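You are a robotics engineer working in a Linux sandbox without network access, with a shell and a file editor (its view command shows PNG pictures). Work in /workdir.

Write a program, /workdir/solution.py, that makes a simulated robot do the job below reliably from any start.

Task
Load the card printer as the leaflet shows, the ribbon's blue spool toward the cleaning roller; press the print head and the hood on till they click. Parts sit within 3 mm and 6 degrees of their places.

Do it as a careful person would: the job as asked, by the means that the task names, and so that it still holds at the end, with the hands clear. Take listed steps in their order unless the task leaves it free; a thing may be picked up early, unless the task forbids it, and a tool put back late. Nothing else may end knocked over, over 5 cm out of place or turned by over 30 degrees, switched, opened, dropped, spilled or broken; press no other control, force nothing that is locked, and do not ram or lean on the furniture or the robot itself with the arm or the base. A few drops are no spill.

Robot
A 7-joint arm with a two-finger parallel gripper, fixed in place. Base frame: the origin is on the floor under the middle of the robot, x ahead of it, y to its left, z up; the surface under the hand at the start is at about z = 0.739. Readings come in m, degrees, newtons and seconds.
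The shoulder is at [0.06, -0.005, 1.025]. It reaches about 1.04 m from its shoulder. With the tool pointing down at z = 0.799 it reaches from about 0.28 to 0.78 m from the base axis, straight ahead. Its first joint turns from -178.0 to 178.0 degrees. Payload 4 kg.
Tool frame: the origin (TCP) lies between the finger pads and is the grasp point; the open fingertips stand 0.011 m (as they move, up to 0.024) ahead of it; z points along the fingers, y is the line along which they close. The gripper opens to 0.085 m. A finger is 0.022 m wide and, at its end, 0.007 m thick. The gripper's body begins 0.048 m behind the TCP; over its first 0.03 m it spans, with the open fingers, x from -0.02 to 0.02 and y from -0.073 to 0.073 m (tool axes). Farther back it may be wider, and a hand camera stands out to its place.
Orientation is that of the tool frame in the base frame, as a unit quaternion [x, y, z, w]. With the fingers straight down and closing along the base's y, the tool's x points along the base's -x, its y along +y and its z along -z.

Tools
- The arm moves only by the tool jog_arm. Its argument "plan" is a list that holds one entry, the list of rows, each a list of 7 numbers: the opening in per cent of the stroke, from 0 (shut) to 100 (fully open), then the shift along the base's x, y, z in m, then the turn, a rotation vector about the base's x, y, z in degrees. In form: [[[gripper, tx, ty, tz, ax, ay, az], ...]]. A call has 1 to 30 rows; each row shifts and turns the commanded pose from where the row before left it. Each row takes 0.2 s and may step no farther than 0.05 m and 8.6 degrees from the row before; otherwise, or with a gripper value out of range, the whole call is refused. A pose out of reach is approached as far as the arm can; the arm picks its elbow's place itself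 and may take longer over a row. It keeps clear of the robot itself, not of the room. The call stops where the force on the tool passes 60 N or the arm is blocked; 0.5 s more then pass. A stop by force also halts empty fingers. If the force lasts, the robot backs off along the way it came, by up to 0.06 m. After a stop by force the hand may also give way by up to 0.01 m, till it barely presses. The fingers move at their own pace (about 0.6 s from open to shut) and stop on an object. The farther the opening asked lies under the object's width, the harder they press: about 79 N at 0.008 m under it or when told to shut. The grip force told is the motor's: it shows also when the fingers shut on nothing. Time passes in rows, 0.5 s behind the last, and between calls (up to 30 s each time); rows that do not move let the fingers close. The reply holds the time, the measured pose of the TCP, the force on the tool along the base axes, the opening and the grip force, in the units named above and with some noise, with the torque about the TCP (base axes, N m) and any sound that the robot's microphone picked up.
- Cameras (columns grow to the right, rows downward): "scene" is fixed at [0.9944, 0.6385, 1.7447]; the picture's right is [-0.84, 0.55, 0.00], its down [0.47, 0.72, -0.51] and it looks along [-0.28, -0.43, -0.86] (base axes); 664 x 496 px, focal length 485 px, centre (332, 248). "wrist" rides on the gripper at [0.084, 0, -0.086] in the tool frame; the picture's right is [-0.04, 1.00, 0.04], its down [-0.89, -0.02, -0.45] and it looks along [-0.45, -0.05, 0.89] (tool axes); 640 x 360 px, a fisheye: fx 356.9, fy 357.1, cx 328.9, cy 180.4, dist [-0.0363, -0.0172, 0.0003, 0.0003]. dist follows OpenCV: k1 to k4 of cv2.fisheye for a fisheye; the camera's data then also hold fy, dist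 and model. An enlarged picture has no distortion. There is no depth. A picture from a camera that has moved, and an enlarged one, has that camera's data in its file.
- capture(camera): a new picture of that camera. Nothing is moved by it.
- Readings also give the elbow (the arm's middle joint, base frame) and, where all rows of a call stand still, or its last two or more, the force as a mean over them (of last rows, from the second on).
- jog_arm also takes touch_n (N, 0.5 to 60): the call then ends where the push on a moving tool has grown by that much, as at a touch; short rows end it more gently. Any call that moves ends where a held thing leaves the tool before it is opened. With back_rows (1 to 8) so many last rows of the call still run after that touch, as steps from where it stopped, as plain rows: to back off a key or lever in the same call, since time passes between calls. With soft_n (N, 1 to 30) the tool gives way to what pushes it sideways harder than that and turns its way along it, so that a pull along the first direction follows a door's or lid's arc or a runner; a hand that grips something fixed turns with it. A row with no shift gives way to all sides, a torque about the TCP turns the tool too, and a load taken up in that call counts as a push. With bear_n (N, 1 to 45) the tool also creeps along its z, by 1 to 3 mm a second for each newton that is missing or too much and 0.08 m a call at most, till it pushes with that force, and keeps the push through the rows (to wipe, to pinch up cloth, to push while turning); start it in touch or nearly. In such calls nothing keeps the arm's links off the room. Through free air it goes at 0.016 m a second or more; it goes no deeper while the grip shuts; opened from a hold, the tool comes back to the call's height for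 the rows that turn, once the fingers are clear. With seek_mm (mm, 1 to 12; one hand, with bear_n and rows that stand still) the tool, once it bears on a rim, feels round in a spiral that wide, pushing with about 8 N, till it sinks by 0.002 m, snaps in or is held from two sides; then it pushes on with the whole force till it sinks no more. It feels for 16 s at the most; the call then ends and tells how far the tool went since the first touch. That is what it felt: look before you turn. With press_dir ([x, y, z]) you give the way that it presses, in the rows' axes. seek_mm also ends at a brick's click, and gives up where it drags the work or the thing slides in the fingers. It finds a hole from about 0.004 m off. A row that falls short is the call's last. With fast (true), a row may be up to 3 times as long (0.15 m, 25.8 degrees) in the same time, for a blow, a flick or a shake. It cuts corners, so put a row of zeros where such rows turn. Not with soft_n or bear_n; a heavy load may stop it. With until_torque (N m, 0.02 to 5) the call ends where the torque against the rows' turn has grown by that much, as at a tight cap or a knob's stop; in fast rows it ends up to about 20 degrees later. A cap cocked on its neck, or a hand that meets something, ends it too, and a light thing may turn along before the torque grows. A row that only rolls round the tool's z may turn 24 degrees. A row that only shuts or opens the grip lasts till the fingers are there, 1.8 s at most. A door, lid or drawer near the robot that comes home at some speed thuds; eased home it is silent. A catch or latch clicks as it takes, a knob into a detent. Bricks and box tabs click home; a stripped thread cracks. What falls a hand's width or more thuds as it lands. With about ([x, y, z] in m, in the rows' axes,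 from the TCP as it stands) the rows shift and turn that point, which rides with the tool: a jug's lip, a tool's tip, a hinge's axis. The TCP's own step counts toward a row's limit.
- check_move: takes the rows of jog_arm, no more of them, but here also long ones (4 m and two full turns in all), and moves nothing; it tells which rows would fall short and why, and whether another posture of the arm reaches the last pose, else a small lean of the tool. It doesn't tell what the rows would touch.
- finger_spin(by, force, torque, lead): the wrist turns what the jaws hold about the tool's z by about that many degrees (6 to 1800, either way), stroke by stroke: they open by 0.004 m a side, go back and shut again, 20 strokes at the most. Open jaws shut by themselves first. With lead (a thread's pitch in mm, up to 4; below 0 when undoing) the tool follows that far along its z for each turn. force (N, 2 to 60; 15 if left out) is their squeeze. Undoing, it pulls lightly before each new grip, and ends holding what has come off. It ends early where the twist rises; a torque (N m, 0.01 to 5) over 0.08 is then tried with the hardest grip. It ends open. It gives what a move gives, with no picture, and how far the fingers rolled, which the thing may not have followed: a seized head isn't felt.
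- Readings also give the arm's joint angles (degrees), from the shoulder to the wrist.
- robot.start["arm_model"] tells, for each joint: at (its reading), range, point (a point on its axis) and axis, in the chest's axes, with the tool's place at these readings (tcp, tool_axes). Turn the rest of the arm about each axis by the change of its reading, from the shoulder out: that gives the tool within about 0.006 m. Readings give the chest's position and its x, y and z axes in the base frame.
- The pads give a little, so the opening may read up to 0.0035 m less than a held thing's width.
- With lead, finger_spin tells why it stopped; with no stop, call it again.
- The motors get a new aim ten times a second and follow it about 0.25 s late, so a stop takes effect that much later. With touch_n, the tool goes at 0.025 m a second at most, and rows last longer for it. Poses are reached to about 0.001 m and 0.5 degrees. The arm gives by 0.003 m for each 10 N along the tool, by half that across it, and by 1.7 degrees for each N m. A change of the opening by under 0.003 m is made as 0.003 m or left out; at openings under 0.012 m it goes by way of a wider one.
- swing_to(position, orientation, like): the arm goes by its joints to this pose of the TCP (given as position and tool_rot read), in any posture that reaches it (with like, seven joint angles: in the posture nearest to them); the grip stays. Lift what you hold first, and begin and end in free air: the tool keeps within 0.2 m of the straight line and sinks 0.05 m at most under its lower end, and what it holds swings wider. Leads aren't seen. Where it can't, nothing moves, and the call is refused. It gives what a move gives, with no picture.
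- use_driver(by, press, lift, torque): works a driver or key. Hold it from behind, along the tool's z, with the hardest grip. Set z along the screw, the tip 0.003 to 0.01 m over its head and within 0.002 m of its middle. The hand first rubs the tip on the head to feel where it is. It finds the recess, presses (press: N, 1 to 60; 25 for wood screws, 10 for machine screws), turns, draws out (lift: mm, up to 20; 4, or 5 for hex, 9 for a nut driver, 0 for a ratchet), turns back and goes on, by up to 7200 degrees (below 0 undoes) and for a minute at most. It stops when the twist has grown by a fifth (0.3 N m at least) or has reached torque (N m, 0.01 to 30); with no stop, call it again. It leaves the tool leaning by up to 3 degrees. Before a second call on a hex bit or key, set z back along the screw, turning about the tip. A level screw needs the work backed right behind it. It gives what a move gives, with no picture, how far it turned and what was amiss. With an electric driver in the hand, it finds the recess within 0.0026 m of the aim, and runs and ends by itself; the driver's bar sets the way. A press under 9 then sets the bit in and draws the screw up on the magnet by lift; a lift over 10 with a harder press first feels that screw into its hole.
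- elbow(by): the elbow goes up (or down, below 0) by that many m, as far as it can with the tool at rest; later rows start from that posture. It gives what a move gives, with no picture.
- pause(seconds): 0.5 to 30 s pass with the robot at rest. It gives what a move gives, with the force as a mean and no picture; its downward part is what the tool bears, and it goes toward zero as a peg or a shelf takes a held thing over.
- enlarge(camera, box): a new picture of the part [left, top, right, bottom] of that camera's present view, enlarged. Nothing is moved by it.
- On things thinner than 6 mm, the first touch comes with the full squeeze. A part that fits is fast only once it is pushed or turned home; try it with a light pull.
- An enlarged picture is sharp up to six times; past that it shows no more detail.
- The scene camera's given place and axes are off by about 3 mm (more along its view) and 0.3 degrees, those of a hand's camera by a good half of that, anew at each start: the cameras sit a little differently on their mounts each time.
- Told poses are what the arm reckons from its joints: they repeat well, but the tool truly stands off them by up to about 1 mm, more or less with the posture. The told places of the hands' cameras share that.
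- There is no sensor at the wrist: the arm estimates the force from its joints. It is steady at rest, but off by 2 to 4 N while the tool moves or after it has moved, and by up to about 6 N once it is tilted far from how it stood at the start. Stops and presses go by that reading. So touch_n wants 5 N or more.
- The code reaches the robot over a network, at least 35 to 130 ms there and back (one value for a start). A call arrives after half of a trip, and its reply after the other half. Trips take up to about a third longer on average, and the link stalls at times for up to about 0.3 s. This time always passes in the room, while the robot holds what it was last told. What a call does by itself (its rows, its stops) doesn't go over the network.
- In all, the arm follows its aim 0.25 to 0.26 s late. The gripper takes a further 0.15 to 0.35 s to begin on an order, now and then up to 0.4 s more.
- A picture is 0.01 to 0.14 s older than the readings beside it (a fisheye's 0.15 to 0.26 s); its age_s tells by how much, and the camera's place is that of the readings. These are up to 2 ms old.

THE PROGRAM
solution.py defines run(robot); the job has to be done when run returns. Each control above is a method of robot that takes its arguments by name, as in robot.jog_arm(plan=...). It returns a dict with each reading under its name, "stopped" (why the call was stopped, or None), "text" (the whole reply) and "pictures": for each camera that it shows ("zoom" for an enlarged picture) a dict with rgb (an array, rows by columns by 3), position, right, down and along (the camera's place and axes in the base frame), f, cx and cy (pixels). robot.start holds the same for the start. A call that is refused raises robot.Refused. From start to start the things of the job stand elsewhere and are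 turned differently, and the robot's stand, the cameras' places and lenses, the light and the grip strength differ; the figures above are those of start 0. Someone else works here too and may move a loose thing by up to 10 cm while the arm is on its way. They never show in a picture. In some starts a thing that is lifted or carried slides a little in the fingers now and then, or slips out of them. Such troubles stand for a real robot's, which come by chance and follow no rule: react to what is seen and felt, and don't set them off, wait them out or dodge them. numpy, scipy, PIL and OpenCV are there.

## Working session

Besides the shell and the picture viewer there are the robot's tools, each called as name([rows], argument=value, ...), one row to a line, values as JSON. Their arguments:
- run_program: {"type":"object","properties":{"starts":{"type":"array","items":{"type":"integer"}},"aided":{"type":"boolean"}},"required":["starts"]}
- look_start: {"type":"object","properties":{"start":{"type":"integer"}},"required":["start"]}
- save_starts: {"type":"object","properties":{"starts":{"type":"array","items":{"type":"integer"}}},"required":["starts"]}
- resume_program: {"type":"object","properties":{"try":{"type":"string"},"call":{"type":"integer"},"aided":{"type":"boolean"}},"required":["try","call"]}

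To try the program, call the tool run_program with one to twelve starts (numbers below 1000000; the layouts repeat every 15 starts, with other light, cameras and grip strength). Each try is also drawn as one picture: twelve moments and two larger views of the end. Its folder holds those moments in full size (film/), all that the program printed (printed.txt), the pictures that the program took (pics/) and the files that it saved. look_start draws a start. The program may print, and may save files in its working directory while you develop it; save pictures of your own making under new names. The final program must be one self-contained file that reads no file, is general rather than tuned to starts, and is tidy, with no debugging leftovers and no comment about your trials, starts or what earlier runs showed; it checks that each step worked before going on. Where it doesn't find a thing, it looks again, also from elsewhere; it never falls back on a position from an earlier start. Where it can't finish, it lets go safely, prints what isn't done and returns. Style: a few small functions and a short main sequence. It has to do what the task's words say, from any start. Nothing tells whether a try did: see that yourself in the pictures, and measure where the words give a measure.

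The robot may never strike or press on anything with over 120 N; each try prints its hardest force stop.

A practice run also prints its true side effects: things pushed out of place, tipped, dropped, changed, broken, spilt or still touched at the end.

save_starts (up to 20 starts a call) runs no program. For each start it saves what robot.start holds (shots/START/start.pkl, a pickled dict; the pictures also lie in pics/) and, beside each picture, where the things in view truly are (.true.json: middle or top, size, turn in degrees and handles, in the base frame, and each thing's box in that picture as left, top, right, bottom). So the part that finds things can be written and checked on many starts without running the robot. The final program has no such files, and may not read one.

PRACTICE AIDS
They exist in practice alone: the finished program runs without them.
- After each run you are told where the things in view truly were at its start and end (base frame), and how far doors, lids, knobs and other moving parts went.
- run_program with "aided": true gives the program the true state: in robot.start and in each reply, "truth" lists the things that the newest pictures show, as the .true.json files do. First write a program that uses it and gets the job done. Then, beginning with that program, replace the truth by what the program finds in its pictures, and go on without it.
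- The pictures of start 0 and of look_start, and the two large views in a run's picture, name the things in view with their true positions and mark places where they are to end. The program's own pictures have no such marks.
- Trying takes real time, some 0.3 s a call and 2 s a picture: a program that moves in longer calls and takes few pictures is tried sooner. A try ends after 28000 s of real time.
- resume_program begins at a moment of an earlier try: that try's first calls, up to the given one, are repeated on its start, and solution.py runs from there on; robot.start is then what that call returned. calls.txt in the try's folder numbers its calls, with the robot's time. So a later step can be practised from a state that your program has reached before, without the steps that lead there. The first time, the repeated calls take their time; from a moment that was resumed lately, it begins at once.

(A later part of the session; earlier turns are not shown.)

```bash
cd /workdir/dev; cat p5_bench.py
```

```text
# ---------------------------------------------------------------- the bench: what stands where, and ways round it

@lru_cache(maxsize=None)
def hand_points(gap):
    """Points over the hand, and the clearance that each of them needs."""
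    shape = hand_shape(gap)
    sharp = shape.edges[(shape.edges[:, 2] * shape.edges[:, 3]).sum(1) < 0.8, 0]
    points = np.r_[shape.corners, sharp[::2], shape.skin[:250]]
    return points, np.clip((fingertip(gap) * MM - points[:, 2] - 0.03) / 8, 1.2 * MM, 8 * MM)


class Bench:
    def __init__(self, robot):
        self.robot, self.arm = robot, Arm(robot)
        self.shapes = {name: Shape(pieces) for name, pieces in PIECES.items()}
        self.mounts = {"wrist": np.eye(4), "scene": np.eye(4)}
        self.table_colours, self.things, self.overview, self.done, self.tried = {}, {}, [], [], []
        self.load = self.as_picked = self.refuge = None
        self.table, self.scale = 0.739, 0.98
        self.table_axes, self.table_spans = np.eye(3)[:2], np.array([(0.1, 1.2), (-1.1, 1.1)])
        self.camera = inv(self.arm.tool) @ camera_pose(robot.start["pictures"]["wrist"])

    def besides(self, *names):
        return [thing for name, thing in self.things.items() if name not in names]

    def inside(self, points):
        """How far points lie within the table's sides, and within its ends."""
        along = points @ self.table_axes.T
        return np.minimum(along - self.table_spans[:, 0], self.table_spans[:, 1] - along)

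    def spots(self, spacing):
        spots = grid(np.array([0.65, 0, self.table]), 0.55, 1.1, spacing)
        return spots[self.inside(spots).min(1) > 0]

    def seats(self, name):
        x, z = np.multiply(PARTS[name].seat, MM * self.scale)
        return [self.things["printer"].pose @ shift(x, 0, z) @ turn(z=way_round) for way_round in PARTS[name].turns]

    def seated(self, part):
        return any(part.near(seat, 3 * MM, 6) for seat in self.seats(part.name))

    def sunk(self, part):
        """How deep a part is in its pocket."""
        above_seat = part.foot - self.seats(part.name)[0][:3, 3]
        return max(0, PARTS[part.name].depth * MM - above_seat[2]) * (norm(above_seat[:2]) < 0.02)

    def on_table(self, thing):
        return thing.foot[2] < self.table + 8 * MM

    def note(self, thing):
        """Notes a thing's place; what is in the printer goes along with it."""
        if thing.name == "printer":
            move = thing.pose @ inv(self.things["printer"].pose)
            self.things.update({name: self.things[name].at(move @ self.things[name].pose) for name in self.done})
        self.things[thing.name] = thing

    def look(self, camera="wrist", whole=False, at=None, radius=0.25):
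        """Takes a picture: the camera's whole view, its middle, or what lies round a point."""
        start = self.robot.start["pictures"][camera]
        size = np.array(start["rgb"].shape[1::-1])
        if whole:
            middle, half = size / 2, size / 2
        elif at is None:
            middle, half = np.array([start["cx"], start["cy"]]), start["f"] * np.array([0.72, 0.4])
        else:
            middle = View(camera, start, self.mounts[camera], None, None).project(at)
            half = radius * start["f"] / norm(at - start["position"]) * size / size[1]
        half = np.minimum(half, size / 2)
        middle = np.clip(middle, half, size - half)
        reply = self.robot.enlarge(camera=camera, box=[int(edge) for edge in (*(middle - half), *(middle + half))])
        view = View(camera, reply["pictures"]["zoom"], self.mounts[camera], self.arm.limbs(), self.table_colours.get(camera))
        if view.table_colour is None:
            pixels = view.project(grid(np.array([0.65, 0.05, self.table]), 0.25, 0.45, 0.01))
            colours = view.image[view.cells(pixels[view.frames(pixels)])]
            greenness = colours[:, 1] / (colours.sum(1) + 30)
            view.table_colour = self.table_colours[camera] = np.median(colours[greenness > np.percentile(greenness, 40)], 0)
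        return view

    def slack(self, joints, tool, opening, obstacles, load=None):
        """The least room to spare round the arm, the hand and a load, whose pose is in the tool frame."""
        shoulder, elbow, wrist = self.arm.skeleton(joints)[0]
        points, needs = hand_points(round(min(opening, STROKE)))
        links = [spread(*ends, 0.015) for ends in ((shoulder, elbow), (elbow, wrist), (wrist, wrist + 0.11 * tool[:3, 2]))]
        points, needs = np.vstack([apply(tool, points), *links]), np.r_[needs, np.repeat(LINK_ROOM, list(map(len, links)))]
        if load:
            carried = apply(tool, load.outward(np.r_[load.shape.skin[:150], load.shape.edges[::8, 0]]))
            points, needs = np.r_[points, carried], np.r_[needs, np.zeros(len(carried))]
        distances = np.min([points[:, 2] - self.table, self.inside(points)[:, 1] - 0.03, room(points, obstacles)], 0)
        return (distances - needs).min()

    def slack_at(self, tool, opening, obstacles):
        return self.slack(self.arm.postures(tool[None])[0], tool, opening, obstacles)

    def can_bring(self, goal):
        """Whether the arm has the reach and the room to bring the load to a pose, as it now sits in the fingers."""
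        tool = goal @ inv(self.load.pose)
        return (np.isfinite(self.arm.strain(np.array([tool, shift(z=HOVER) @ tool]))).all()
                and self.slack_at(tool, self.arm.gap, self.besides()) > -4 * MM)

    def route(self, start, end):
        """Postures from start to end that go no higher than it takes to clear everything, above all with a load.

        Where the hand has no room to turn, as by a wall, the arm swings toward the table's middle for that.
        """
        @lru_cache(maxsize=None)
        def slack(*joints):
            tool = self.arm.skeleton(np.array(joints))[1]
            return self.slack(np.array(joints), tool, max(self.arm.gap, self.arm.opening), self.besides(), self.load)

        def clear(path, margin):
            return all(slack(*joints) > margin for a, b in zip(path, path[1:]) for joints in spread(a, b, 3))

        def cost(option):
            margin, inward, (first, _), (last, _) = option
            return max(first, last) + (first + last) / 4 + 0.25 * inward - margin * (6 if self.load else 30)

        options = product((0.025, 0.012, 0), (0, 0.4, 1), self.arm.ways_up(start), self.arm.ways_up(end))
        for margin, inward, (_, up), (_, down) in sorted(options, key=cost):
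            across = [up[2], *(joints * (1 - inward * np.eye(7)[0]) for joints in (up[2], down[2])), down[2]]
            if all(clear(way, min(margin, slack(*way[0]) - 2 * MM)) for way in (up, down)) and clear(across, margin):
                path = [*up, *across, *down[::-1]]
                return [joints for a, b in zip(path, path[1:]) if norm(b - a) > 0.01
                        for joints in np.linspace(a, b, int(abs(b[0] - a[0]) // 50) + 2)[1:]]
        raise Setback("there is no clear way for the arm")

    def travel(self, tool):
        if not all(map(self.arm.swing, self.route(self.arm.joints, self.arm.nearest_posture(tool)))):
            raise Setback(f"the arm was stopped on its way: {self.arm.reading['stopped']}")
        self.arm.settle()

    def withdraw(self):
        """Takes the hand high above the table."""
        self.travel(shift(0.6, self.arm.tool[1, 3] / 2, 1.17) @ turn(y=-17) @ turn(x=180))

    def look_down_on(self, point, distance, heading=0, slant=(0, 0), lowest=0.0):
        """Looks at a point with the hand's camera, as nearly as possible with that heading and slant (degrees)."""
        outward = np.degrees(np.arctan2(point[1], point[0]))
        options = np.array(list(product(range(-180, 180, 15), range(-45, 46, 15), range(-45, 46, 15), (0, 0.06, 0.12))))
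        tools = np.array([shift(*point) @ turn(z=outward) @ turn(x + slant[0], y + slant[1]) @ shift(z=distance + extra)
                          @ turn(z=heading + yaw - 90) @ turn(x=180) @ inv(self.camera) for yaw, x, y, extra in options])
        costs = self.arm.strain(tools) + norm(options * (0.3, 1, 1, 150), axis=1)
        for i in np.argsort(costs)[:np.isfinite(costs).sum()]:
            if tools[i, 2, 3] > lowest and self.slack_at(tools[i], STROKE, self.besides()) > 0.02:
                self.travel(tools[i])
                return self.look()
        raise Setback("there is no place to look from")

    def find_table(self):
        """Finds the table's edges from high above it, as a wall may stand at either end; gives the pictures taken."""
        self.arm.rise(max(0.0, 1.13 - self.arm.tool[2, 3]), speed=0.15)
        self.withdraw()
        views = [self.look(whole=True), self.look("scene", whole=True)]
        self.table_axes, self.table_spans = table_edges(np.array([*self.arm.tool[:2, 3], self.table]), views)
        return views

    def scan(self, heading):
        """Pictures of the whole table from high above it."""
        ys = np.linspace(*np.clip(self.table_spans[1] + (0.3, -0.3), -0.55, 0.55), 3)
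        self.overview = [self.look_down_on(np.array([0.58, y, self.table]), 0.52, heading, lowest=1.1)
                         for y in sorted(ys, reverse=bool(self.arm.tool[1, 3] > ys.mean()))]
        self.overview.append(self.look("scene", whole=True))
        return self.overview

    def accept(self, finds, needed=FOUND, enough=SURE):
        """Goes through pairs of likeness and thing till one is good enough, and notes the best; False if it won't do."""
        best = (0, None)
        for find in finds:
            best = max(best, find, key=itemgetter(0))
            if best[0] > enough:
                break
        if best[0] > needed:
            self.note(best[1])
        return best[0] > needed

    def refine(self, thing, views):
        return track(thing, SLIDING if self.on_table(thing) else FREE, views, self.besides(thing.name))

    def confirm(self, thing, views):
        """Looks for a thing close to where it is expected, and notes its place; False if it isn't seen."""
        return self.accept([self.refine(thing, views)], CONFIRMED)

    def search(self, thing, views, spots):
        """The best find for a thing that rests on one of the spots."""
        others = self.besides(thing.name)
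        candidates = [guess for attitude in ATTITUDES.get(thing.name, [UPRIGHT])
                      for guess in guesses(thing, attitude, spots, views, others, 6)]
        return self.refine(best_fit(candidates, SLIDING, views, others)[1], views) if candidates else (0, None)

    def search_table(self, name):
        return self.search(Thing(name, self.shapes[name], UPRIGHT, self.scale), self.overview, self.spots(0.006))

    def search_nearby(self, thing, views):
        """Finds for a thing where it was, and then on the table round about."""
        yield self.refine(thing, views)
        yield self.search(thing, views, grid(np.array([*thing.middle[:2], self.table]), 0.2, 0.2, max(0.005, thing.radius / 20)))

    def search_fallen(self, thing, views):
        """The best find for a thing round about in any attitude, also on top of others."""
        others = self.besides(thing.name)
        novel = [view.discounting(others) for view in views]
        spots = grid(np.array([*thing.middle[:2], self.table]), 0.18, 0.18, 0.008)
        raised = np.concatenate([spots + height * UP for height in np.arange(0.011, 0.125, 0.011)])
        spots = np.r_[spots, raised[room(raised, self.besides(thing.name, "leaflet")) < thing.radius / 3]]
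        spots = spots[(room(spots + 0.03 * UP, others) > 0) & (self.inside(spots).min(1) > 0)]
        candidates = [guess for attitude in TUMBLED
                      for guess in guesses(thing, attitude, spots, novel, [], 20 if attitude is UPRIGHT else 5, apart=0)
                      if (room(guess.outward(guess.shape.skin[:100]), others) < -5 * MM).mean() < 0.15]
        score, found = close_in(candidates, novel, others) if candidates else (0, None)
        return track(found, FREE, views, others) if score > FOUND else (0, None)

    def check_on(self, things, views):
        """Follows up those of the things that the first picture should show, but doesn't."""
        for thing in things:
            shown = views[0].shows(thing.outward(thing.shape.skin[:100]), self.besides(thing.name))
            if shown.mean() > 0.5 and likeness(thing, views[:1], self.besides(thing.name)) < SURE:
                self.accept(self.search_nearby(thing, views), SURE)

    def search_unsized(self, name, views, scales):
        """Each strip of the table has its own guesses, since the floor beside it may outshine a white thing."""
        others = self.besides(name)
        candidates = [guess for scale, strip in product(scales, np.array_split(self.spots(0.012), 4)) for guess in
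                      guesses(Thing(name, self.shapes[name], UPRIGHT, scale), UPRIGHT, strip, views, others, 3)]
        score, found = size_up(candidates, views, others)
        if score < FOUND:
            raise Setback(f"the {name} is not to be seen")
        self.things[name] = found
        return found

    def calibrate(self, views, leeway, cameras, earlier_views):
        """Measures the printer, and with it the parts' size, the table's height and the cameras' true places."""
        printer, others = self.things["printer"], self.besides("printer")
        for reaches in ((12, 10, 8, 6, 5, 4), (3, 2, 1.5, 1, 1, 1)):
            printer, = fit({printer: leeway}, views, others, reaches, {camera: MOUNT_ERROR[camera] for camera in cameras})
        if sum(likeness(printer, [view], others) < SURE for view in views) > 1:
            raise Setback("the pictures do not agree on the printer's place")
        self.things["printer"], self.scale, self.table = printer, printer.scale, printer.pose[2, 3]
        self.mounts.update({view.camera: view.mount for view in views})
        for view in earlier_views:
            view.mount = self.mounts[view.camera]

    def survey(self, heading):
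        """Finds the table and everything on it."""
        wide = self.find_table() + self.scan(heading)
        printer = self.search_unsized("printer", self.overview, [0.98])
        from_afar = self.look("scene", at=printer.middle, radius=0.22)
        spots = grid(printer.pose[:3, 3], 0.04, 0.04, 0.004)
        seen = best_fit([printer, *guesses(printer, printer.pose, spots, [from_afar], [], 3)], SLIDING, [from_afar], [])[1]
        from_afar.mount = inv(from_afar.told) @ printer.pose @ inv(seen.pose) @ from_afar.pose
        self.calibrate([from_afar], FIXED, ["scene"], wide)
        leaflet = self.search_unsized("leaflet", wide, [1.03, 1.12])
        deck = printer.outward(np.array([-0.03, 0, 0.088]))
        views = [self.look_down_on(deck, 0.27, side, slant) for side, slant in
                 ((-140, (0, 0)), (-70, (20, -15)), (0, (0, 15)), (0, (0, -25)), (70, (-20, -15)), (140, (0, 0)))]
        self.calibrate([*self.overview[:3], *views, from_afar], UNSIZED, ["wrist", "scene"], wide)
        self.accept([size_up([leaflet], wide + views, self.besides("leaflet"))])
        for name in sorted(ATTITUDES, key=lambda name: -self.shapes[name].size.prod()):
            self.accept([self.search_table(name)])
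```

```bash
cd /workdir/dev; cat p6_plan.py
```

```text
# ---------------------------------------------------------------- choosing grips

STAND_OFF = shift(z=-0.06)
HOVER = 0.035
EASY, DETOUR = 130, 70  # the cost of a plan that needs no second thought, and that of setting a part down on the way
MAKESHIFT = 150         # the cost of not using a handle
REPEAT = 8              # the cost of a pose of the hand that has been tried for this part before
WIDE, NARROW = 22, 8    # how much wider than a handle the jaws open to take it and to leave it, in mm


@dataclass(frozen=True, eq=False)
class Grip:
    tool: np.ndarray    # the tool's pose in the part's frame
    width: float
    squeeze: float
    skew: float         # by how much the closing jaws may turn the part
    cost: float


def handle_grips(handle, closing, shape, scale):
    """Grips cost less the more of the pads bears on the handle, and the nearer to its middle."""
    middle = shift(*np.multiply(handle.middle, scale * MM))
    rim = shape.corners[shape.corners[:, 2] > shape.size[2] - MM, :2] / MM - handle.middle
    rim = np.clip(rim, np.negative(handle.halves), handle.halves) * scale
    half, along = abs(rim @ turn(z=closing)[:2, :2]).max(0)
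    skew = (closing + 45) % 90 - 45 if np.ptp(handle.halves) else 0
    for floor, tilt, share in product(handle.floors, range(-115, 116, 5), np.linspace(-1, 1, 11)):
        height = floor * scale + 11 * abs(np.sin(np.radians(tilt)))
        tip = middle @ turn(z=closing - 90) @ shift(share * along * MM, 0, height * MM) @ turn(y=tilt) @ turn(x=180)
        bearing = [shape.distance(apply(tip, PAD + (0, side * (half - 1) * MM, 0)) / scale) < 0 for side in (-1, 1)]
        bite = np.sum(bearing, 1).min()
        if bite >= 8:
            lever = norm(apply(inv(middle) @ tip, PAD[np.any(bearing, 0)].mean(0))[:2]) / MM
            cost = handle.cost + 1000 / bite + lever + abs(skew)
            for flip in (0, 180):
                yield Grip(tip @ turn(z=flip) @ shift(z=-fingertip(2 * half) * MM), 2 * half, handle.squeeze, skew, cost)


def body_grips(shape, scale):
    """Makeshift grips across any two opposite faces, for a part that lies so that its handle is of no use."""
    sturdy, patch = ~np.isin(shape.paints, DELICATE), (1.5 * shape.spacing / MM) ** 2
    for closing, tilt, share in product((UPRIGHT, turn(z=90), turn(x=90)), range(0, 360, 10), np.linspace(-0.9, 0.9, 13)):
        line = shift(*shape.middle * scale) @ closing @ turn(y=tilt) @ shift(x=share * shape.radius * scale)
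        x, y, z = apply(inv(line), shape.skin * scale).T / MM
        between, facing = abs(x) < 12, shape.normals @ line[:3, 1]
        for depth in z[between].min() + np.array([14, 22, 30]) if between.any() else ():
            held = between & (z < depth)
            low, high = y[held].min(), y[held].max()
            bearing = held & sturdy & [(facing < -0.99) & (y < low + 1.2), (facing > 0.99) & (y > high - 1.2)]
            area = bearing.sum(1).min() * patch
            if area > 50 and high - low < STROKE - NARROW:
                tip = line @ shift(0, (low + high) / 2 * MM, (depth - fingertip(high - low)) * MM)
                for flip in (0, 180):
                    yield Grip(tip @ turn(z=flip), high - low, 4, 0, MAKESHIFT + 4000 / area + abs(share) * shape.radius / MM)


@lru_cache(maxsize=None)
def grips(name, shape, scale):
    """All grips in which nothing but the pads touches the part."""
    part = Thing(name, shape, UPRIGHT, scale)
    found = [grip for handle in PARTS[name].handles for closing in handle.closings
             for grip in handle_grips(handle, closing, shape, scale)] + list(body_grips(shape, scale))
    return [grip for grip in found if part.distance(apply(grip.tool, hand_points(round(grip.width + 4))[0]), 2 * MM).min() > MM]


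def crowding(bench, tools):
    """A cost for poses in which the upper arm passes closely over the leaflet."""
    headings, leans = np.radians(np.nan_to_num(bench.arm.postures(tools)[:, :2].T))
    ways = np.c_[np.sin(leans) * np.cos(headings), np.sin(leans) * np.sin(headings), np.cos(leans)]
    spaces = [bench.things["leaflet"].distance(bench.arm.shoulder + length * ways) for length in np.linspace(0.14, bench.arm.upper, 12)]
    return np.maximum(75 - np.min(spaces, 0) / MM, 0) ** 2 / 4


class Place:
    """A part in one pose, with the cost of going on from there and of using each grip there."""

    def __init__(self, bench, part, gape, onward=0.0, exact=False):
        self.bench, self.part, self.gape, self.onward, self.checked = bench, part, gape, onward, {}
        self.grips = grips(part.name, part.shape, part.scale)
        tools = part.pose @ np.array([grip.tool for grip in self.grips])
        self.lift, self.joints = shift(z=bench.sunk(part) + HOVER), np.nan_to_num(bench.arm.postures(tools))
        tilts = np.degrees(np.arccos(-tools[:, 2, 2].clip(-1, 1)))
        lowest = np.array([(hand_shape(round(grip.width)).corners @ tool[2, :3]).min() for grip, tool in zip(self.grips, tools)])
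        usable = (tilts < 82) & (tools[:, 2, 3] + lowest > bench.table) & [not (exact and grip.skew) for grip in self.grips]
        strains = np.mean([bench.arm.strain(station) for station in (tools, tools @ STAND_OFF, self.lift @ tools)], 0)
        repeats = sum(norm((tools - tried) * (1, 1, 1, 10), axis=(1, 2)) < 0.7 for tried in bench.tried)
        self.efforts = np.where(usable, strains + (tilts / 8) ** 2 + REPEAT * repeats ** 2, np.inf)
        self.efforts[usable] += crowding(bench, tools)[usable]
        if exact:
            self.efforts[usable] += self.sight_costs((tools[usable] @ bench.camera)[:, :3, 3])

    def sight_costs(self, eyes):
        """For a part that hangs just over its pocket, an eye should see all of it, and from another side than the scene camera."""
        lift = (self.bench.sunk(self.part) + 4 * MM) * UP
        points = self.part.outward(self.part.shape.skin[:12]) + lift
        hidden = np.any([[other.hides(eyes + lift, point) for point in points] for other in self.bench.besides(self.part.name)], 0)
        scene_eye = self.bench.robot.start["pictures"]["scene"]["position"]
        alike = unit(eyes - self.part.middle) @ unit(scene_eye - self.part.middle)
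        return 100 * hidden.mean(0) + 25 * np.maximum(alike, 0) ** 4

    def allows(self, i):
        """Whether the hand has room for that grip: at the part, drawn back from it, and with the part lifted."""
        if i not in self.checked:
            grip, others = self.grips[i], self.bench.besides(self.part.name)
            at = self.part.pose @ grip.tool
            self.checked[i] = all(self.bench.slack_at(tool, grip.width + gape, obstacles) > 0 for tool, gape, obstacles in (
                (at, self.gape, [*others, self.part]), (at, 4, others), (at @ STAND_OFF, self.gape, others), (self.lift @ at, 0, others)))
        return self.checked[i]


def best_move(start, ends):
    """The cheapest way to take a part from one place to one of the others: its cost, grip and end."""
    costs = np.array([end.onward + end.efforts + norm(end.joints - start.joints, axis=1) / 20 for end in ends])
    costs += start.efforts + [grip.cost for grip in start.grips]
    for end, i in np.c_[np.unravel_index(costs.argsort(None)[:np.isfinite(costs).sum()], costs.shape)]:
        if start.checked.get(i, True) and ends[end].allows(i) and start.allows(i):
            return costs[end, i], start.grips[i], ends[end].part.pose
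    return np.inf, None, None


def awkwardness(bench, spots):
    """How far spots are from the arm's handiest reach."""
    return abs(norm((spots - bench.arm.shoulder)[:, :2], axis=1) - 0.55)


def free_spots(bench, part):
    """Spots on the bare table where a part could be set down, the handiest first."""
    spots = bench.spots(0.02)
    disc = (part.radius + 0.015) * np.array([turn(z=angle)[:3, 0] * share for angle in range(0, 360, 20) for share in (0.5, 1)])
    space = np.minimum(bench.inside(spots).min(1), room(spots + 0.02 * UP, bench.besides(part.name), 0.2))
    vacant = (bare(spots[:, None] + disc, bench.overview) > 0.3) | (norm(spots[:, None] + disc - part.middle, axis=-1) < part.radius)
    costs = awkwardness(bench, spots) + norm(spots - part.middle, axis=1) / 4 - space
    costs[(space < part.radius + 0.015) | (vacant.mean(1) < 0.9)] = np.inf
    while np.isfinite(costs.min()):
        spot = spots[costs.argmin()]
        costs[norm(spots - spot, axis=1) < 0.08] = np.inf
        yield spot


def leaning_in(part, seat, lean):
    """The part in its seat, leaning about the middle of the pocket with its low edge on the floor."""
    middle = shift(z=PARTS[part.name].depth / 2 * MM)
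    part = part.at(seat @ middle @ turn(x=lean) @ inv(middle))
    return part.at(shift(z=seat[2, 3] - part.foot[2]) @ part.pose)


def way_stations(part):
    """The attitudes by which a part may be brought upright, the last one first."""
    if part.pose[2, 2] > 0.7:
        return [UPRIGHT]
    if abs(part.pose[2, 0]) > 0.7:
        return [UPRIGHT, turn(y=-90 * np.sign(part.pose[2, 0]))]
    leaning = turn(*35 * unit(np.cross(part.pose[2, :3], UP)))
    return [UPRIGHT, leaning, ON_SIDE, inv(ON_SIDE), part.pose]


def plan(bench, part):
    """A grip and a goal for a part: its seat or, where no good grip gets it there, a place to take it up anew.

    Both are None if no grip will do.
    """
    start = Place(bench, part, WIDE)
    seats = [Place(bench, leaning_in(part, seat, lean), NARROW, 20 * abs(lean), exact=True)
             for seat in bench.seats(part.name) for lean in PARTS[part.name].leans]
    cost, grip, goal = best_move(start, seats)
    for count, spot in enumerate(islice(free_spots(bench, part), 8)):
        if cost < EASY + count * DETOUR or not any(map(start.allows, np.flatnonzero(np.isfinite(start.efforts)))):
            break
        ends = seats
        for attitude in way_stations(part):
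            stops = [Place(bench, part.resting(turn(z=yaw) @ attitude, spot), WIDE) for yaw in range(0, 360, 30)]
            for stop in stops:
                stop.onward = DETOUR + best_move(stop, ends)[0]
            ends = ends + stops
        cost, grip, goal = min((cost, grip, goal), best_move(start, ends), key=itemgetter(0))
    return grip, goal


def drag_way(bench, part):
    """A shift over the table that takes a part toward easy reach and away from other things."""
    ways = 0.06 * np.array([turn(z=angle)[:3, 0] for angle in range(0, 360, 20)])
    points, others = part.outward(part.shape.skin[:300]), bench.besides(part.name)
    spaces = np.array([[room(points + share * way, others, 0.04).min() for share in np.linspace(0, 1, 5)] for way in ways])
    barred = (spaces.min(1) < np.minimum(spaces[:, 0] - MM, 5 * MM)) | (bench.inside(part.middle + ways).min(1) < part.radius)
    return ways[np.argmin(awkwardness(bench, part.middle + ways) - spaces[:, -1] + barred)]


def plan_drag(bench, part):
    """A pose in which the shut fingers bear on a part's top, and the shift by which they can slide it without tipping it."""
    shape, way, others = part.shape, drag_way(bench, part), bench.besides(part.name)
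    skin, outward = part.outward(shape.skin), part.middle - bench.arm.shoulder
    bearings = part.inward(skin + (skin[:, 2:] - part.foot[2]) * (unit(way) - UP) / 2)
    steady = (abs(bearings - shape.middle) < shape.size / 2).all(1) & (shape.normals @ part.pose[2, :3] > 0.95)
    options = list(product(skin[steady & ~np.isin(shape.paints, DELICATE)][:200], range(10, 81, 5), (0, 180)))
    if options and bench.on_table(part):
        tools = np.array([shift(*top) @ turn(z=np.degrees(np.arctan2(outward[1], outward[0]))) @ turn(y=-tilt) @ turn(x=180)
                          @ shift(11 * MM, 0, -fingertip(0) * MM) @ turn(z=flip) for top, tilt, flip in options])
        costs = bench.arm.strain(tools) + bench.arm.strain(shift(*way) @ tools) + crowding(bench, tools)
        costs += [(tilt / 8) ** 2 + norm((top - part.middle)[:2]) / MM for top, tilt, _ in options]
        for tool in tools[np.argsort(costs)[:np.isfinite(costs).sum()]]:
            if all(bench.slack_at(shift(*step) @ tool, 0, things) > 0 for step, things in ((4 * MM * UP, [*others, part]), (way, others))):
                return tool, way
    raise Setback("it can't be reached")
```

```bash
cd /workdir/dev; cat p7_job.py p8_run.py p9_debug.py; cat lint.py
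```

```text
# ---------------------------------------------------------------- the steps

HEADINGS = (0, 0, 0, 60, -60, 120, -120) * 2    # one for each go at a part: the side from which the camera looks
HARDEST_PRESS = 52


def look_for(bench, name, heading):
    """Finds for a part: near where it was last seen, then also from two more sides, then anywhere on the table."""
    if part := bench.things.get(name):
        views = [bench.look_down_on(part.middle, 0.3, heading), bench.look("scene", at=part.middle)]
        bench.check_on(bench.besides(name, *bench.done), views)
        yield from bench.search_nearby(part, views)
        views += [bench.look_down_on(part.middle, 0.36, heading, (slant, 0)) for slant in (-25, 25)]
        yield bench.search_fallen(part, views)
    bench.scan(heading)
    yield bench.search_table(name)


def pick(bench, part, grip, wary):
    """Takes a part up, looking twice on the way where it lies; if wary, only so long as it is plainly still there."""
    arm = bench.arm
    arm.set_jaws(grip.width + WIDE)
    bench.travel(part.pose @ grip.tool @ STAND_OFF)
    for tolerance in (10, 5):
        score, seen = bench.refine(part, [bench.look()])
        if score > CONFIRMED and seen.near(part.pose, tolerance * MM, tolerance):
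            part = seen
        elif wary:
            raise Setback("it no longer lies where it was seen")
        if not arm.glide(part.pose @ grip.tool, touch_n=9):
            raise Setback("the fingers met something on the way to it")
    arm.set_jaws(grip.width - grip.squeeze)
    if not (arm.holding and (grip.skew or abs(arm.gap - grip.width) < 4)):
        raise Setback("the jaws did not close on its handle")
    if grip.skew:
        turned = [part.at(part.pose @ turn(z=share * grip.skew)) for share in np.linspace(0, 1, 5)]
        part = best_fit(turned, SLIDING, [bench.look()], bench.besides(part.name))[1]
    bench.load = bench.as_picked = part.at(inv(arm.tool) @ part.pose)
    bench.refuge = part.pose
    del bench.things[part.name]
    arm.rise(bench.sunk(part) + HOVER, speed=0.02, touch_n=10)
    if "force" in (arm.reading["stopped"] or "") or not arm.holding:
        raise Setback("it did not come up with the hand")


def drag(bench, part):
    """Slides a part that can't be gripped where it lies over the table, with the shut fingers bearing on its top."""
    arm, (tool, way) = bench.arm, plan_drag(bench, part)
    arm.set_jaws(0)
    bench.travel(shift(z=HOVER) @ tool)
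    score, seen = bench.refine(part, [bench.look(), bench.look("scene", at=part.middle)])
    if score < CONFIRMED or not seen.near(part.pose, 10 * MM, 10):
        raise Setback("it no longer lies where it was seen")
    arm.glide(shift(z=-2 * MM) @ seen.pose @ inv(part.pose) @ tool, touch_n=8)
    arm.glide(shift(*way) @ arm.tool, speed=0.012, bear_n=8, press_dir=[0, 0, -1])
    arm.rise(HOVER)


def sight_load(bench):
    """Measures how the load sits in the fingers; what the printer shows of the arm's own error is counted in."""
    arm, printer = bench.arm, bench.things["printer"]
    if not arm.holding:
        raise Setback("it slipped out of the fingers")
    part = bench.load.at(arm.tool @ bench.load.pose)
    views = [bench.look(), bench.look("scene", at=part.middle, radius=0.13)]
    score, part = track(part, FREE, views, bench.besides())
    if score < CONFIRMED:
        raise Setback("it does not sit in the fingers as it should")
    if printer.distance(part.middle[None], 0.15)[0] < 0.12:
        printer = track(printer, SLIDING, views, [part, *bench.besides("printer")])[1]
        part, printer = fit({part: FREE, printer: SLIDING}, views, bench.besides("printer"), (1.5, 1.5, 1, 1, 1), ARM_ERROR)
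        bench.note(printer)
    bench.load = part.at(inv(arm.tool) @ part.pose)


def let_go(bench, gape):
    """Takes the pressure off, opens the jaws by that much and draws the hand back."""
    arm = bench.arm
    arm.ease()
    if bench.load:
        bench.note(bench.load.at(arm.tool @ bench.load.pose))
        bench.load = None
    arm.set_jaws(arm.gap + gape)
    arm.glide(arm.tool @ STAND_OFF)


def landing(bench, part):
    """The tool's pose that stands the load at this place; one that has swung too far to be righted there lands askew."""
    if not bench.can_bring(part.pose):
        part = part.resting(part.pose @ inv(bench.as_picked.pose) @ bench.load.pose, part.foot)
    return part.pose @ inv(bench.load.pose)


def set_down(bench, goal):
    """Stands the load on the table, turned as it hangs once it is over its goal."""
    arm, part = bench.arm, bench.load.at(goal)
    bench.travel(shift(z=bench.sunk(part) + HOVER) @ landing(bench, part))
    bench.refuge = goal
    sight_load(bench)
    yaw = difference(goal, arm.tool @ bench.load.pose)[1][2]
    target = landing(bench, part.resting(turn(z=yaw) @ goal, part.foot))
    arm.glide(shift(z=bench.sunk(part) + HOVER / 2) @ target)
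    arm.glide(shift(z=-4 * MM) @ target, speed=0.015, touch_n=8)
    let_go(bench, WIDE)


def press(arm, free_force, hardest, lowest):
    """Pushes straight down, ever harder, till something clicks or the tool is that low; False if neither comes."""
    for _ in range(30):
        if arm.clicked or arm.tool[2, 3] < lowest:
            return True
        force = arm.force - free_force
        step = np.r_[force[:2] / 6, -np.clip((hardest - force[2]) / 3, 1.5, 3)] * MM
        if force[2] > hardest or not arm.glide(shift(*step) @ arm.tool):
            break
    return arm.clicked


def lower(arm, goal, part, doubt):
    """Lowers the tool to a pose, pressing hard only if the part has to click in there; False if it doesn't get home.

    The hand feels round if the part may have stopped on the rim, given that the pose may be too high by doubt.
    """
    free_force, arm.clicked, height = arm.force, False, goal[2, 3]

    def goes_home(within):
        home = press(arm, free_force, 10, height + part.latch * MM + within)
        if home and part.latch:
            home = press(arm, free_force, HARDEST_PRESS, height - 6 * MM) and arm.clicked
        arm.ease()
        return home

    arm.glide(shift(z=-4 * MM) @ goal, speed=0.015, touch_n=14)
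    if goes_home(4 * MM if part.latch else min(4 * MM, part.depth / 3 * MM - doubt)):
        return True
    arm.feel_round()
    return goes_home(min(4, 0.6 * part.depth) * MM)


def insert(bench, goal):
    """Carries the load over its seat, lines it up by sight, lowers it, presses it home if need be, and lets go."""
    arm, name, printer = bench.arm, bench.load.name, bench.things["printer"]
    depth, in_printer = bench.sunk(bench.load.at(goal)), inv(printer.pose) @ goal

    def target(height):
        seat = bench.things["printer"].pose @ in_printer
        if not bench.can_bring(seat):
            raise Setback("it sits too far askew in the fingers to be seated")
        return shift(z=height) @ seat @ inv(bench.load.pose)

    bench.check_on([printer], [bench.look("scene", at=printer.middle)])
    height_as_picked = target(0)[2, 3]
    bench.travel(target(depth + HOVER))
    sight_load(bench)
    arm.glide(target(depth + HOVER - 5 * MM))
    for _ in range(3):
        if not arm.glide(target(depth + 5 * MM), touch_n=12):
            raise Setback("it met something above its seat")
        sight_load(bench)
        arm.line_up(target(depth + 4 * MM))
        if lower(arm, target(0), PARTS[name], np.clip(target(0)[2, 3] - height_as_picked, 0, 4 * MM)):
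            return let_go(bench, NARROW)
    raise Setback("it does not go home in its seat")


def check_seat(bench, name):
    """Looks whether a part that has just been let go sits in its place."""
    part = bench.things[name]
    views = [bench.look(), bench.look("scene", at=part.middle, radius=0.13)]
    bench.confirm(bench.things["printer"], views)
    if not (bench.confirm(part, views) and bench.seated(bench.things[name])):
        raise Setback("it does not sit in its place")


def recover(bench):
    """Leaves the hand empty and clear after a setback; a load goes to the table, if it can to where it last lay."""
    arm = bench.arm
    arm.settle()
    if bench.load and arm.holding:
        part = bench.load.at(bench.refuge)
        places = chain([part], (part.resting(part.pose, spot) for spot in free_spots(bench, part)))
        goals = (place.pose for place in places if bench.on_table(place) and bench.can_bring(place.pose))
        with suppress(Setback, bench.robot.Refused):
            return set_down(bench, next(goals, part.pose))
        if arm.holding:
            arm.rise(bench.table - arm.tool[2, 3], touch_n=8)
    let_go(bench, NARROW)


def review(bench):
    """Looks whether a mishap has moved the printer or unseated a part that stands out of it, which is then no longer done."""
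    printer = bench.things["printer"]
    views = [bench.look_down_on(printer.middle, 0.38), bench.look("scene", at=printer.middle)]
    bench.confirm(printer, views)
    for part in [bench.things[name] for name in takewhile(lambda name: not PARTS[name].latch, reversed(bench.done))]:
        if part.shape.size[2] > PARTS[part.name].depth * MM:
            score, seen = bench.refine(part, views)
            if score > SURE and not bench.seated(seen):
                bench.done.remove(part.name)


def next_part(bench):
    return next((name for name in PARTS if name not in bench.done), None)


def move(bench, name, heading, setbacks):
    """Takes a part to its seat, or to a stop on the way there; it is looked for more closely after each setback."""
    before = bench.things.get(name)
    if not bench.accept(look_for(bench, name, heading), enough=SURE + 0.08 * setbacks):
        raise Setback("it is not to be seen")
    if setbacks:
        review(bench)
        if next_part(bench) != name:
            return
    part = bench.things[name]
    if PARTS[name].latch or not bench.seated(part):
        grip, goal = plan(bench, part)
        if not grip:
            return drag(bench, part)
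        bench.tried += [part.pose @ grip.tool, goal @ grip.tool]
        pick(bench, part, grip, wary=not (setbacks and before and part.near(before.pose, 5 * MM, 5)))
        if bench.on_table(part.at(goal)):
            return set_down(bench, goal)
        insert(bench, goal)
        if not PARTS[name].latch:
            check_seat(bench, name)
    bench.done.append(name)
    bench.tried.clear()


def load_printer(bench):
    headings, setbacks = {name: list(HEADINGS) for name in PARTS}, dict.fromkeys(PARTS, 0)
    while (name := next_part(bench)) and headings[name]:
        try:
            move(bench, name, headings[name].pop(0), setbacks[name])
        except (Setback, bench.robot.Refused) as setback:
            print(f"{name}: {setback}")
            setbacks[name] += 1
            recover(bench)


def survey(bench):
    for heading in (0, 60, -60):
        try:
            bench.survey(heading)
            return True
        except (Setback, bench.robot.Refused) as setback:
            print(f"survey: {setback}")
    return False


def run(robot):
    bench = Bench(robot)
    if survey(bench):
        load_printer(bench)
    with suppress(Setback, robot.Refused):
        bench.withdraw()
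    missing = [name for name in PARTS if name not in bench.done]
    print("Not done: " + ", ".join(missing) if missing else "The printer is loaded.")
import time, pickle, json, traceback
np.set_printoptions(precision=2, suppress=True, linewidth=170)
class Spy:
    def __init__(s, robot): s._r, s.start, s.Refused, s.calls = robot, robot.start, robot.Refused, []
    def __getattr__(s, name):
        def call(**k):
            import sys
            f, st = sys._getframe(1), []
            while f and len(st) < 5: st.append(f.f_code.co_name); f = f.f_back
            try: r = getattr(s._r, name)(**k)
            except s.Refused as e: s.calls.append((name, k, dict(text='REFUSED ' + str(e)), st)); raise
            s.calls.append((name, k, {a: b for a, b in r.items() if a != 'pictures'}, st)); return r
        return call
_D = dict(views=[], fits=[], notes=[])
_look, _track, _init, _plan, _sight = Bench.look, track, Bench.__init__, plan, sight_load
def _i(b, robot): _D['b'] = b; _init(b, robot)
def _l(b, *a, **k):
    v = _look(b, *a, **k); v.index = len(_D['views']); _D['views'].append((v.camera, v.limbs[0].pose, b.arm.gap, len(b.robot.calls), b.arm.skeleton(b.arm.joints)[0])); return v
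def track(thing, leeway, views, others):
    r = _track(thing, leeway, views, others)
    _D['fits'].append((len(_D['b'].robot.calls), thing.name, thing.pose, r[1].pose, r[0], [v.index for v in views], {t.name: (t.pose, t.scale) for t in others})); return r
def plan(b, part):
    g, goal = _plan(b, part)
    if not g: _D['notes'].append((len(b.robot.calls), f'PLAN {part.name} none')); return g, goal
    tl = lambda T: np.degrees(np.arccos(min(1, -(T @ g.tool)[2, 2])))
    _D['notes'].append((len(b.robot.calls), f"PLAN {part.name} w{g.width:.0f} c{g.cost:.0f} tilt {tl(part.pose):.0f}>{tl(goal):.0f} goal {goal[:3, 3].round(3)}")); return g, goal
def sight_load(b):
    old, P = b.load.pose, b.things['printer'].pose; r = _sight(b); d = difference(old, b.load.pose); e = difference(P, b.things['printer'].pose)
    _D['notes'].append((len(b.robot.calls), f"SIGHT in hand {d[0] * 1e3} {d[1]} printer {e[0][:2] * 1e3} {e[1][2]:.2f}")); return r
Bench.look, Bench.__init__ = _l, _i
_run = run
HEADINGS = HEADINGS[:8]
def run(robot):
    spy = Spy(robot)
    try: _run(spy)
    except Exception: traceback.print_exc()
    b = _D.pop('b')
    last, o = {}, {}
    for c in spy.calls:
        T = c[2].get('truth') or []
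        for t in (T['things'] if isinstance(T, dict) else T): last[t['name']] = t
        for t in (T['things'] if isinstance(T, dict) else T):
            n = {'blank card stack': 'card stack', 'printer hood': 'hood'}.get(t['name'], t['name']); P = last.get('card printer')
            if n in PARTS and P:
                e = apply(inv(turn(z=P['yaw'])), np.array(t['centre']) - P['centre']) + (0, 0, (P['size'][2] - t['size'][2]) / 2) - np.array([PARTS[n].seat[0], 0, PARTS[n].seat[1]]) * MM * b.scale
                o[n] = f"{n[-6:]} {e[0] * 1e3:.0f},{e[1] * 1e3:.0f},{e[2] * 1e3:.0f}/{(t['yaw'] - P['yaw'] + 90) % (360 if 'ribbon' in n else 180) - 90:.0f},{t['tilt']}".replace('-0', '0')
    if 'card printer leaflet' in last and 'leaflet' in b.things:
        t, L = last['card printer leaflet'], b.things['leaflet']; o['L'] = f"leaflet {norm(L.middle - t['centre']) * 1e3:.0f}/{(L.scale * .392 - t['size'][0]) * 1e3:.0f}"
    print('AUDIT', *o.values(), 'leant', [i for i, c in enumerate(spy.calls, 1) if 'leant' in c[2]['text']][:4], 'seeks', [i for i, c in enumerate(spy.calls, 1) if 'seek_mm' in c[1]], 'maxF', max(round(norm(c[2].get('wrist_force', 0))) for c in spy.calls))
    pickle.dump(dict(_D, calls=spy.calls, things={n: (t.pose, t.scale) for n, t in b.things.items()}, mounts=b.mounts, spans=b.table_spans, axes=b.table_axes), open('log.pkl', 'wb'))
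import ast,builtins,sys,symtable
src=open('/workdir/solution.py').read()
top=symtable.symtable(src,'s','exec')
g={s.get_name() for s in top.get_symbols() if s.is_assigned() or s.is_imported() or s.is_namespace()}
used=set()
def walk(t):
    for s in t.get_symbols():
        if s.is_referenced() and (s.is_global()):
            used.add(s.get_name())
            if s.get_name() not in g and not hasattr(builtins,s.get_name()): print('UNDEFINED',s.get_name(),'in',t.get_name())
    for c in t.get_children(): walk(c)
walk(top)
print('unused globals:',sorted(g-used-{'run'}))
tree=ast.parse(src)
attrs={n.attr for n in ast.walk(tree) if isinstance(n,ast.Attribute) and isinstance(n.ctx,ast.Load)}
print('unused methods:',[f.name for c in ast.walk(tree) if isinstance(c,ast.ClassDef) for f in c.body if isinstance(f,ast.FunctionDef) and f.name not in attrs and not f.name.startswith('__')])
```

run_program(starts=[67,68,69,70,71,72], aided=true)

```text
start 67: the program ran to its end; ended at 611 s after 297 calls; force stops 0; side effects: none; picture: runs/039_start67/film.png
truly, at the start (base frame, m): cleaning roller middle [0.534, -0.291, 0.758], turned 7.0 degrees; ribbon cassette middle [0.718, 0.55, 0.766], turned -142.0 degrees; blank card stack middle [0.478, -0.023, 0.752], turned 117.0 degrees; card weight middle [0.719, -0.1, 0.747], turned -13.0 degrees; card catcher middle [0.54, 0.451, 0.751], turned 72.0 degrees; print head middle [0.467, -0.281, 0.742], turned -160.0 degrees; printer hood middle [0.363, 0.46, 0.762], turned -41.0 degrees
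truly, at the end (base frame, m): blank card stack middle [0.67, 0.042, 0.799], turned 121.0 degrees; card weight middle [0.67, 0.043, 0.832], turned -59.0 degrees; card catcher middle [0.514, 0.303, 0.767], turned 121.0 degrees; printer hood middle [0.593, 0.17, 0.851], turned -59.0 degrees; card printer middle [0.592, 0.171, 0.781], turned 121.0 degrees
card stack: it no longer lies where it was seen
The printer is loaded.
AUDIT roller 0,-1,0/0,0 ssette 1,0,0/0,0  stack 0,0,0/0,0 weight 0,-1,0/0,0 atcher 0,-1,0/0,0 t head 0,0,0/0,0 hood 1,0,0/0,0 leaflet 2/-4 leant [] seeks [] maxF 35

start 68: the program ran to its end; ended at 611 s after 310 calls; force stops 0; side effects: none; picture: runs/039_start68/film.png
truly, at the start (base frame, m): cleaning roller middle [0.622, 0.288, 0.768], turned 75.0 degrees; ribbon cassette middle [0.768, -0.356, 0.776], turned 146.0 degrees; blank card stack middle [0.489, 0.174, 0.763], turned 104.0 degrees; card weight middle [0.762, 0.029, 0.758], turned 84.0 degrees; card catcher middle [0.492, -0.273, 0.762], turned -11.0 degrees; print head middle [0.741, 0.232, 0.753], turned -156.0 degrees; printer hood middle [0.53, -0.453, 0.772], turned -99.0 degrees; card printer middle [0.622, -0.054, 0.789], turned -72.0 degrees
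truly, at the end (base frame, m): blank card stack middle [0.579, 0.078, 0.805], turned 108.0 degrees; card weight middle [0.58, 0.077, 0.836], turned 108.0 degrees; card catcher middle [0.666, -0.189, 0.776], turned -72.0 degrees; printer hood middle [0.622, -0.052, 0.854], turned -72.0 degrees; card printer middle [0.622, -0.054, 0.789], turned -72.0 degrees
The printer is loaded.
AUDIT roller 1,0,0/0,0 ssette 0,1,0/1,0  stack 0,0,0/0,0 weight 1,1,0/0,0 atcher 0,0,0/0,0 t head 1,1,0/0,0 hood 0,1,0/0,0 leaflet 4/-6 leant [] seeks [] maxF 25

start 69: the program ran to its end; ended at 1129 s after 541 calls; force stops 0; side effects: cp ribbon was dropped, not set down; picture: runs/039_start69/film.png
truly, at the start (base frame, m): cleaning roller middle [0.663, 0.292, 0.768], turned 86.0 degrees; ribbon cassette middle [0.89, -0.319, 0.776], turned 112.0 degrees; blank card stack middle [0.476, -0.302, 0.763], turned -28.0 degrees; card weight middle [0.574, 0.355, 0.758], turned -156.0 degrees; card catcher middle [0.657, 0.112, 0.762], turned -156.0 degrees; print head middle [0.442, 0.053, 0.753], turned 178.0 degrees; printer hood middle [0.455, -0.568, 0.772], turned 46.0 degrees; card printer middle [0.64, -0.175, 0.79], turned -93.0 degrees
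truly, at the end (base frame, m): cleaning roller middle [0.641, -0.104, 0.826], turned 87.0 degrees; ribbon cassette middle [0.619, 0.146, 0.776], turned -138.0 degrees; blank card stack middle [0.476, -0.302, 0.763], turned -28.0 degrees; card weight middle [0.574, 0.355, 0.758], turned -156.0 degrees; card catcher middle [0.682, 0.082, 0.762], turned -159.0 degrees; print head middle [0.442, 0.053, 0.753], turned 178.0 degrees; printer hood middle [0.455, -0.568, 0.772], turned 46.0 degrees; card printer middle [0.638, -0.174, 0.79], turned -93.0 degrees; card printer leaflet middle [0.882, 0.042, 0.879], turned -92.0 degrees
cleaning roller: it met something above its seat
cleaning roller: it does not go home in its seat
cleaning roller: it does not sit in its place
ribbon cassette: the arm was stopped on its way: the held thing left the tool; the commanded pose is now the measured one
cleaning roller: it met something above its seat
cleaning roller: it does not sit in its place
Not done: cleaning roller, ribbon cassette, print head, hood, card stack, card weight, card catcher
AUDIT roller 0,-1,0/0,0 ssette -332,-36,-44/-45,0  stack 279,-155,-43/65,0 weight -382,-92,-80/-63,0 atcher -403,31,-14/-66,0 t head -249,-208,-70/-89,88 hood 405,-162,-84/-41,0 leaflet 5/-6 leant [] seeks [73, 97, 164, 182, 202, 448, 472] maxF 29

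start 70: the program ran to its end; ended at 1011 s after 470 calls; force stops 0; side effects: none; picture: runs/039_start70/film.png
truly, at the start (base frame, m): cleaning roller middle [0.516, 0.036, 0.76], turned -122.0 degrees; ribbon cassette middle [0.72, 0.749, 0.769], turned 80.0 degrees; blank card stack middle [0.643, -0.138, 0.754], turned 144.0 degrees; card weight middle [0.708, 0.594, 0.749], turned -132.0 degrees; card catcher middle [0.507, 0.236, 0.753], turned 60.0 degrees; print head middle [0.417, -0.12, 0.744], turned 10.0 degrees; printer hood middle [0.42, 0.532, 0.764], turned -109.0 degrees; card printer leaflet middle [0.346, 0.174, 0.862], turned 86.0 degrees; print head rest middle [0.523, -0.077, 0.744], turned 92.0 degrees; card printer middle [0.699, 0.266, 0.783], turned 64.0 degrees
truly, at the end (base frame, m): card weight middle [0.626, 0.131, 0.835], turned -117.0 degrees; card catcher middle [0.768, 0.404, 0.77], turned 63.0 degrees; printer hood middle [0.696, 0.264, 0.855], turned -117.0 degrees; card printer middle [0.697, 0.266, 0.783], turned 63.0 degrees; card printer leaflet middle [0.346, 0.174, 0.862], turned 86.0 degrees
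card stack: it does not sit in its place
card weight: it does not sit in its place
The printer is loaded.
AUDIT roller 0,0,1/-1,0 ssette 0,-1,1/0,0  stack 0,1,0/0,0 weight 1,2,0/0,0 atcher -1,-1,1/0,0 t head 0,-1,1/0,0 hood 0,0,1/0,0 leaflet 8/-6 leant [] seeks [404] maxF 15

start 71: the program ran to its end; ended at 837 s after 371 calls; force stops 0; side effects: none; picture: runs/039_start71/film.png
truly, at the start (base frame, m): cleaning roller middle [0.771, -0.027, 0.753], turned 82.0 degrees; ribbon cassette middle [0.673, 0.763, 0.761], turned -35.0 degrees; blank card stack middle [0.76, 0.034, 0.748], turned 6.0 degrees; card weight middle [0.549, 0.604, 0.743], turned -132.0 degrees; card catcher middle [0.489, 0.13, 0.747], turned 111.0 degrees; print head middle [0.601, -0.137, 0.739], turned -1.0 degrees; printer hood middle [0.384, 0.549, 0.757], turned -151.0 degrees; card printer leaflet middle [0.312, 0.181, 0.873], turned 93.0 degrees; print head rest middle [0.511, 0.01, 0.753], turned 74.0 degrees
truly, at the end (base frame, m): blank card stack middle [0.625, 0.222, 0.791], turned -91.0 degrees; card weight middle [0.624, 0.223, 0.822], turned 89.0 degrees; card catcher middle [0.63, 0.505, 0.762], turned 89.0 degrees; printer hood middle [0.627, 0.361, 0.84], turned 89.0 degrees; card printer middle [0.627, 0.363, 0.775], turned 89.0 degrees
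ribbon cassette: it did not come up with the hand
The printer is loaded.
AUDIT roller 0,0,0/0,0 ssette 0,-1,-1/0,0  stack -1,0,-1/0,0 weight 0,1,0/0,0 atcher -1,-1,0/0,0 t head 0,0,0/0,0 hood 0,0,0/0,0 leaflet 4/1 leant [] seeks [361] maxF 18

start 72: the program ran to its end; ended at 713 s after 355 calls; force stops 0; side effects: none; picture: runs/039_start72/film.png
truly, at the start (base frame, m): cleaning roller middle [0.464, 0.076, 0.772], turned -83.0 degrees; ribbon cassette middle [0.791, -0.339, 0.78], turned -74.0 degrees; blank card stack middle [0.636, -0.388, 0.767], turned -18.0 degrees; card weight middle [0.457, 0.293, 0.762], turned 5.0 degrees; card catcher middle [0.68, 0.162, 0.766], turned 34.0 degrees; print head middle [0.736, 0.366, 0.758], turned 13.0 degrees; printer hood middle [0.476, -0.522, 0.776], turned 180.0 degrees; card printer middle [0.61, -0.126, 0.793], turned -95.0 degrees; print head rest middle [0.692, 0.263, 0.772], turned -89.0 degrees
truly, at the end (base frame, m): blank card stack middle [0.622, 0.013, 0.81], turned 85.0 degrees; card weight middle [0.622, 0.013, 0.84], turned -95.0 degrees; card catcher middle [0.598, -0.268, 0.781], turned 85.0 degrees; printer hood middle [0.61, -0.124, 0.858], turned -95.0 degrees; card printer middle [0.61, -0.126, 0.793], turned -95.0 degrees
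print head: it did not come up with the hand
print head: the arm was stopped on its way: the held thing left the tool; the commanded pose is now the measured one
card catcher: the arm was stopped on its way: the held thing left the tool; the commanded pose is now the measured one
The printer is loaded.
AUDIT roller 0,0,0/0,0 ssette 0,0,1/0,0  stack 0,0,1/0,0 weight 0,0,0/0,0 atcher 0,0,1/0,0 t head 0,0,1/0,0 hood 0,0,0/0,0 leaflet 4/0 leant [] seeks [] maxF 18
```

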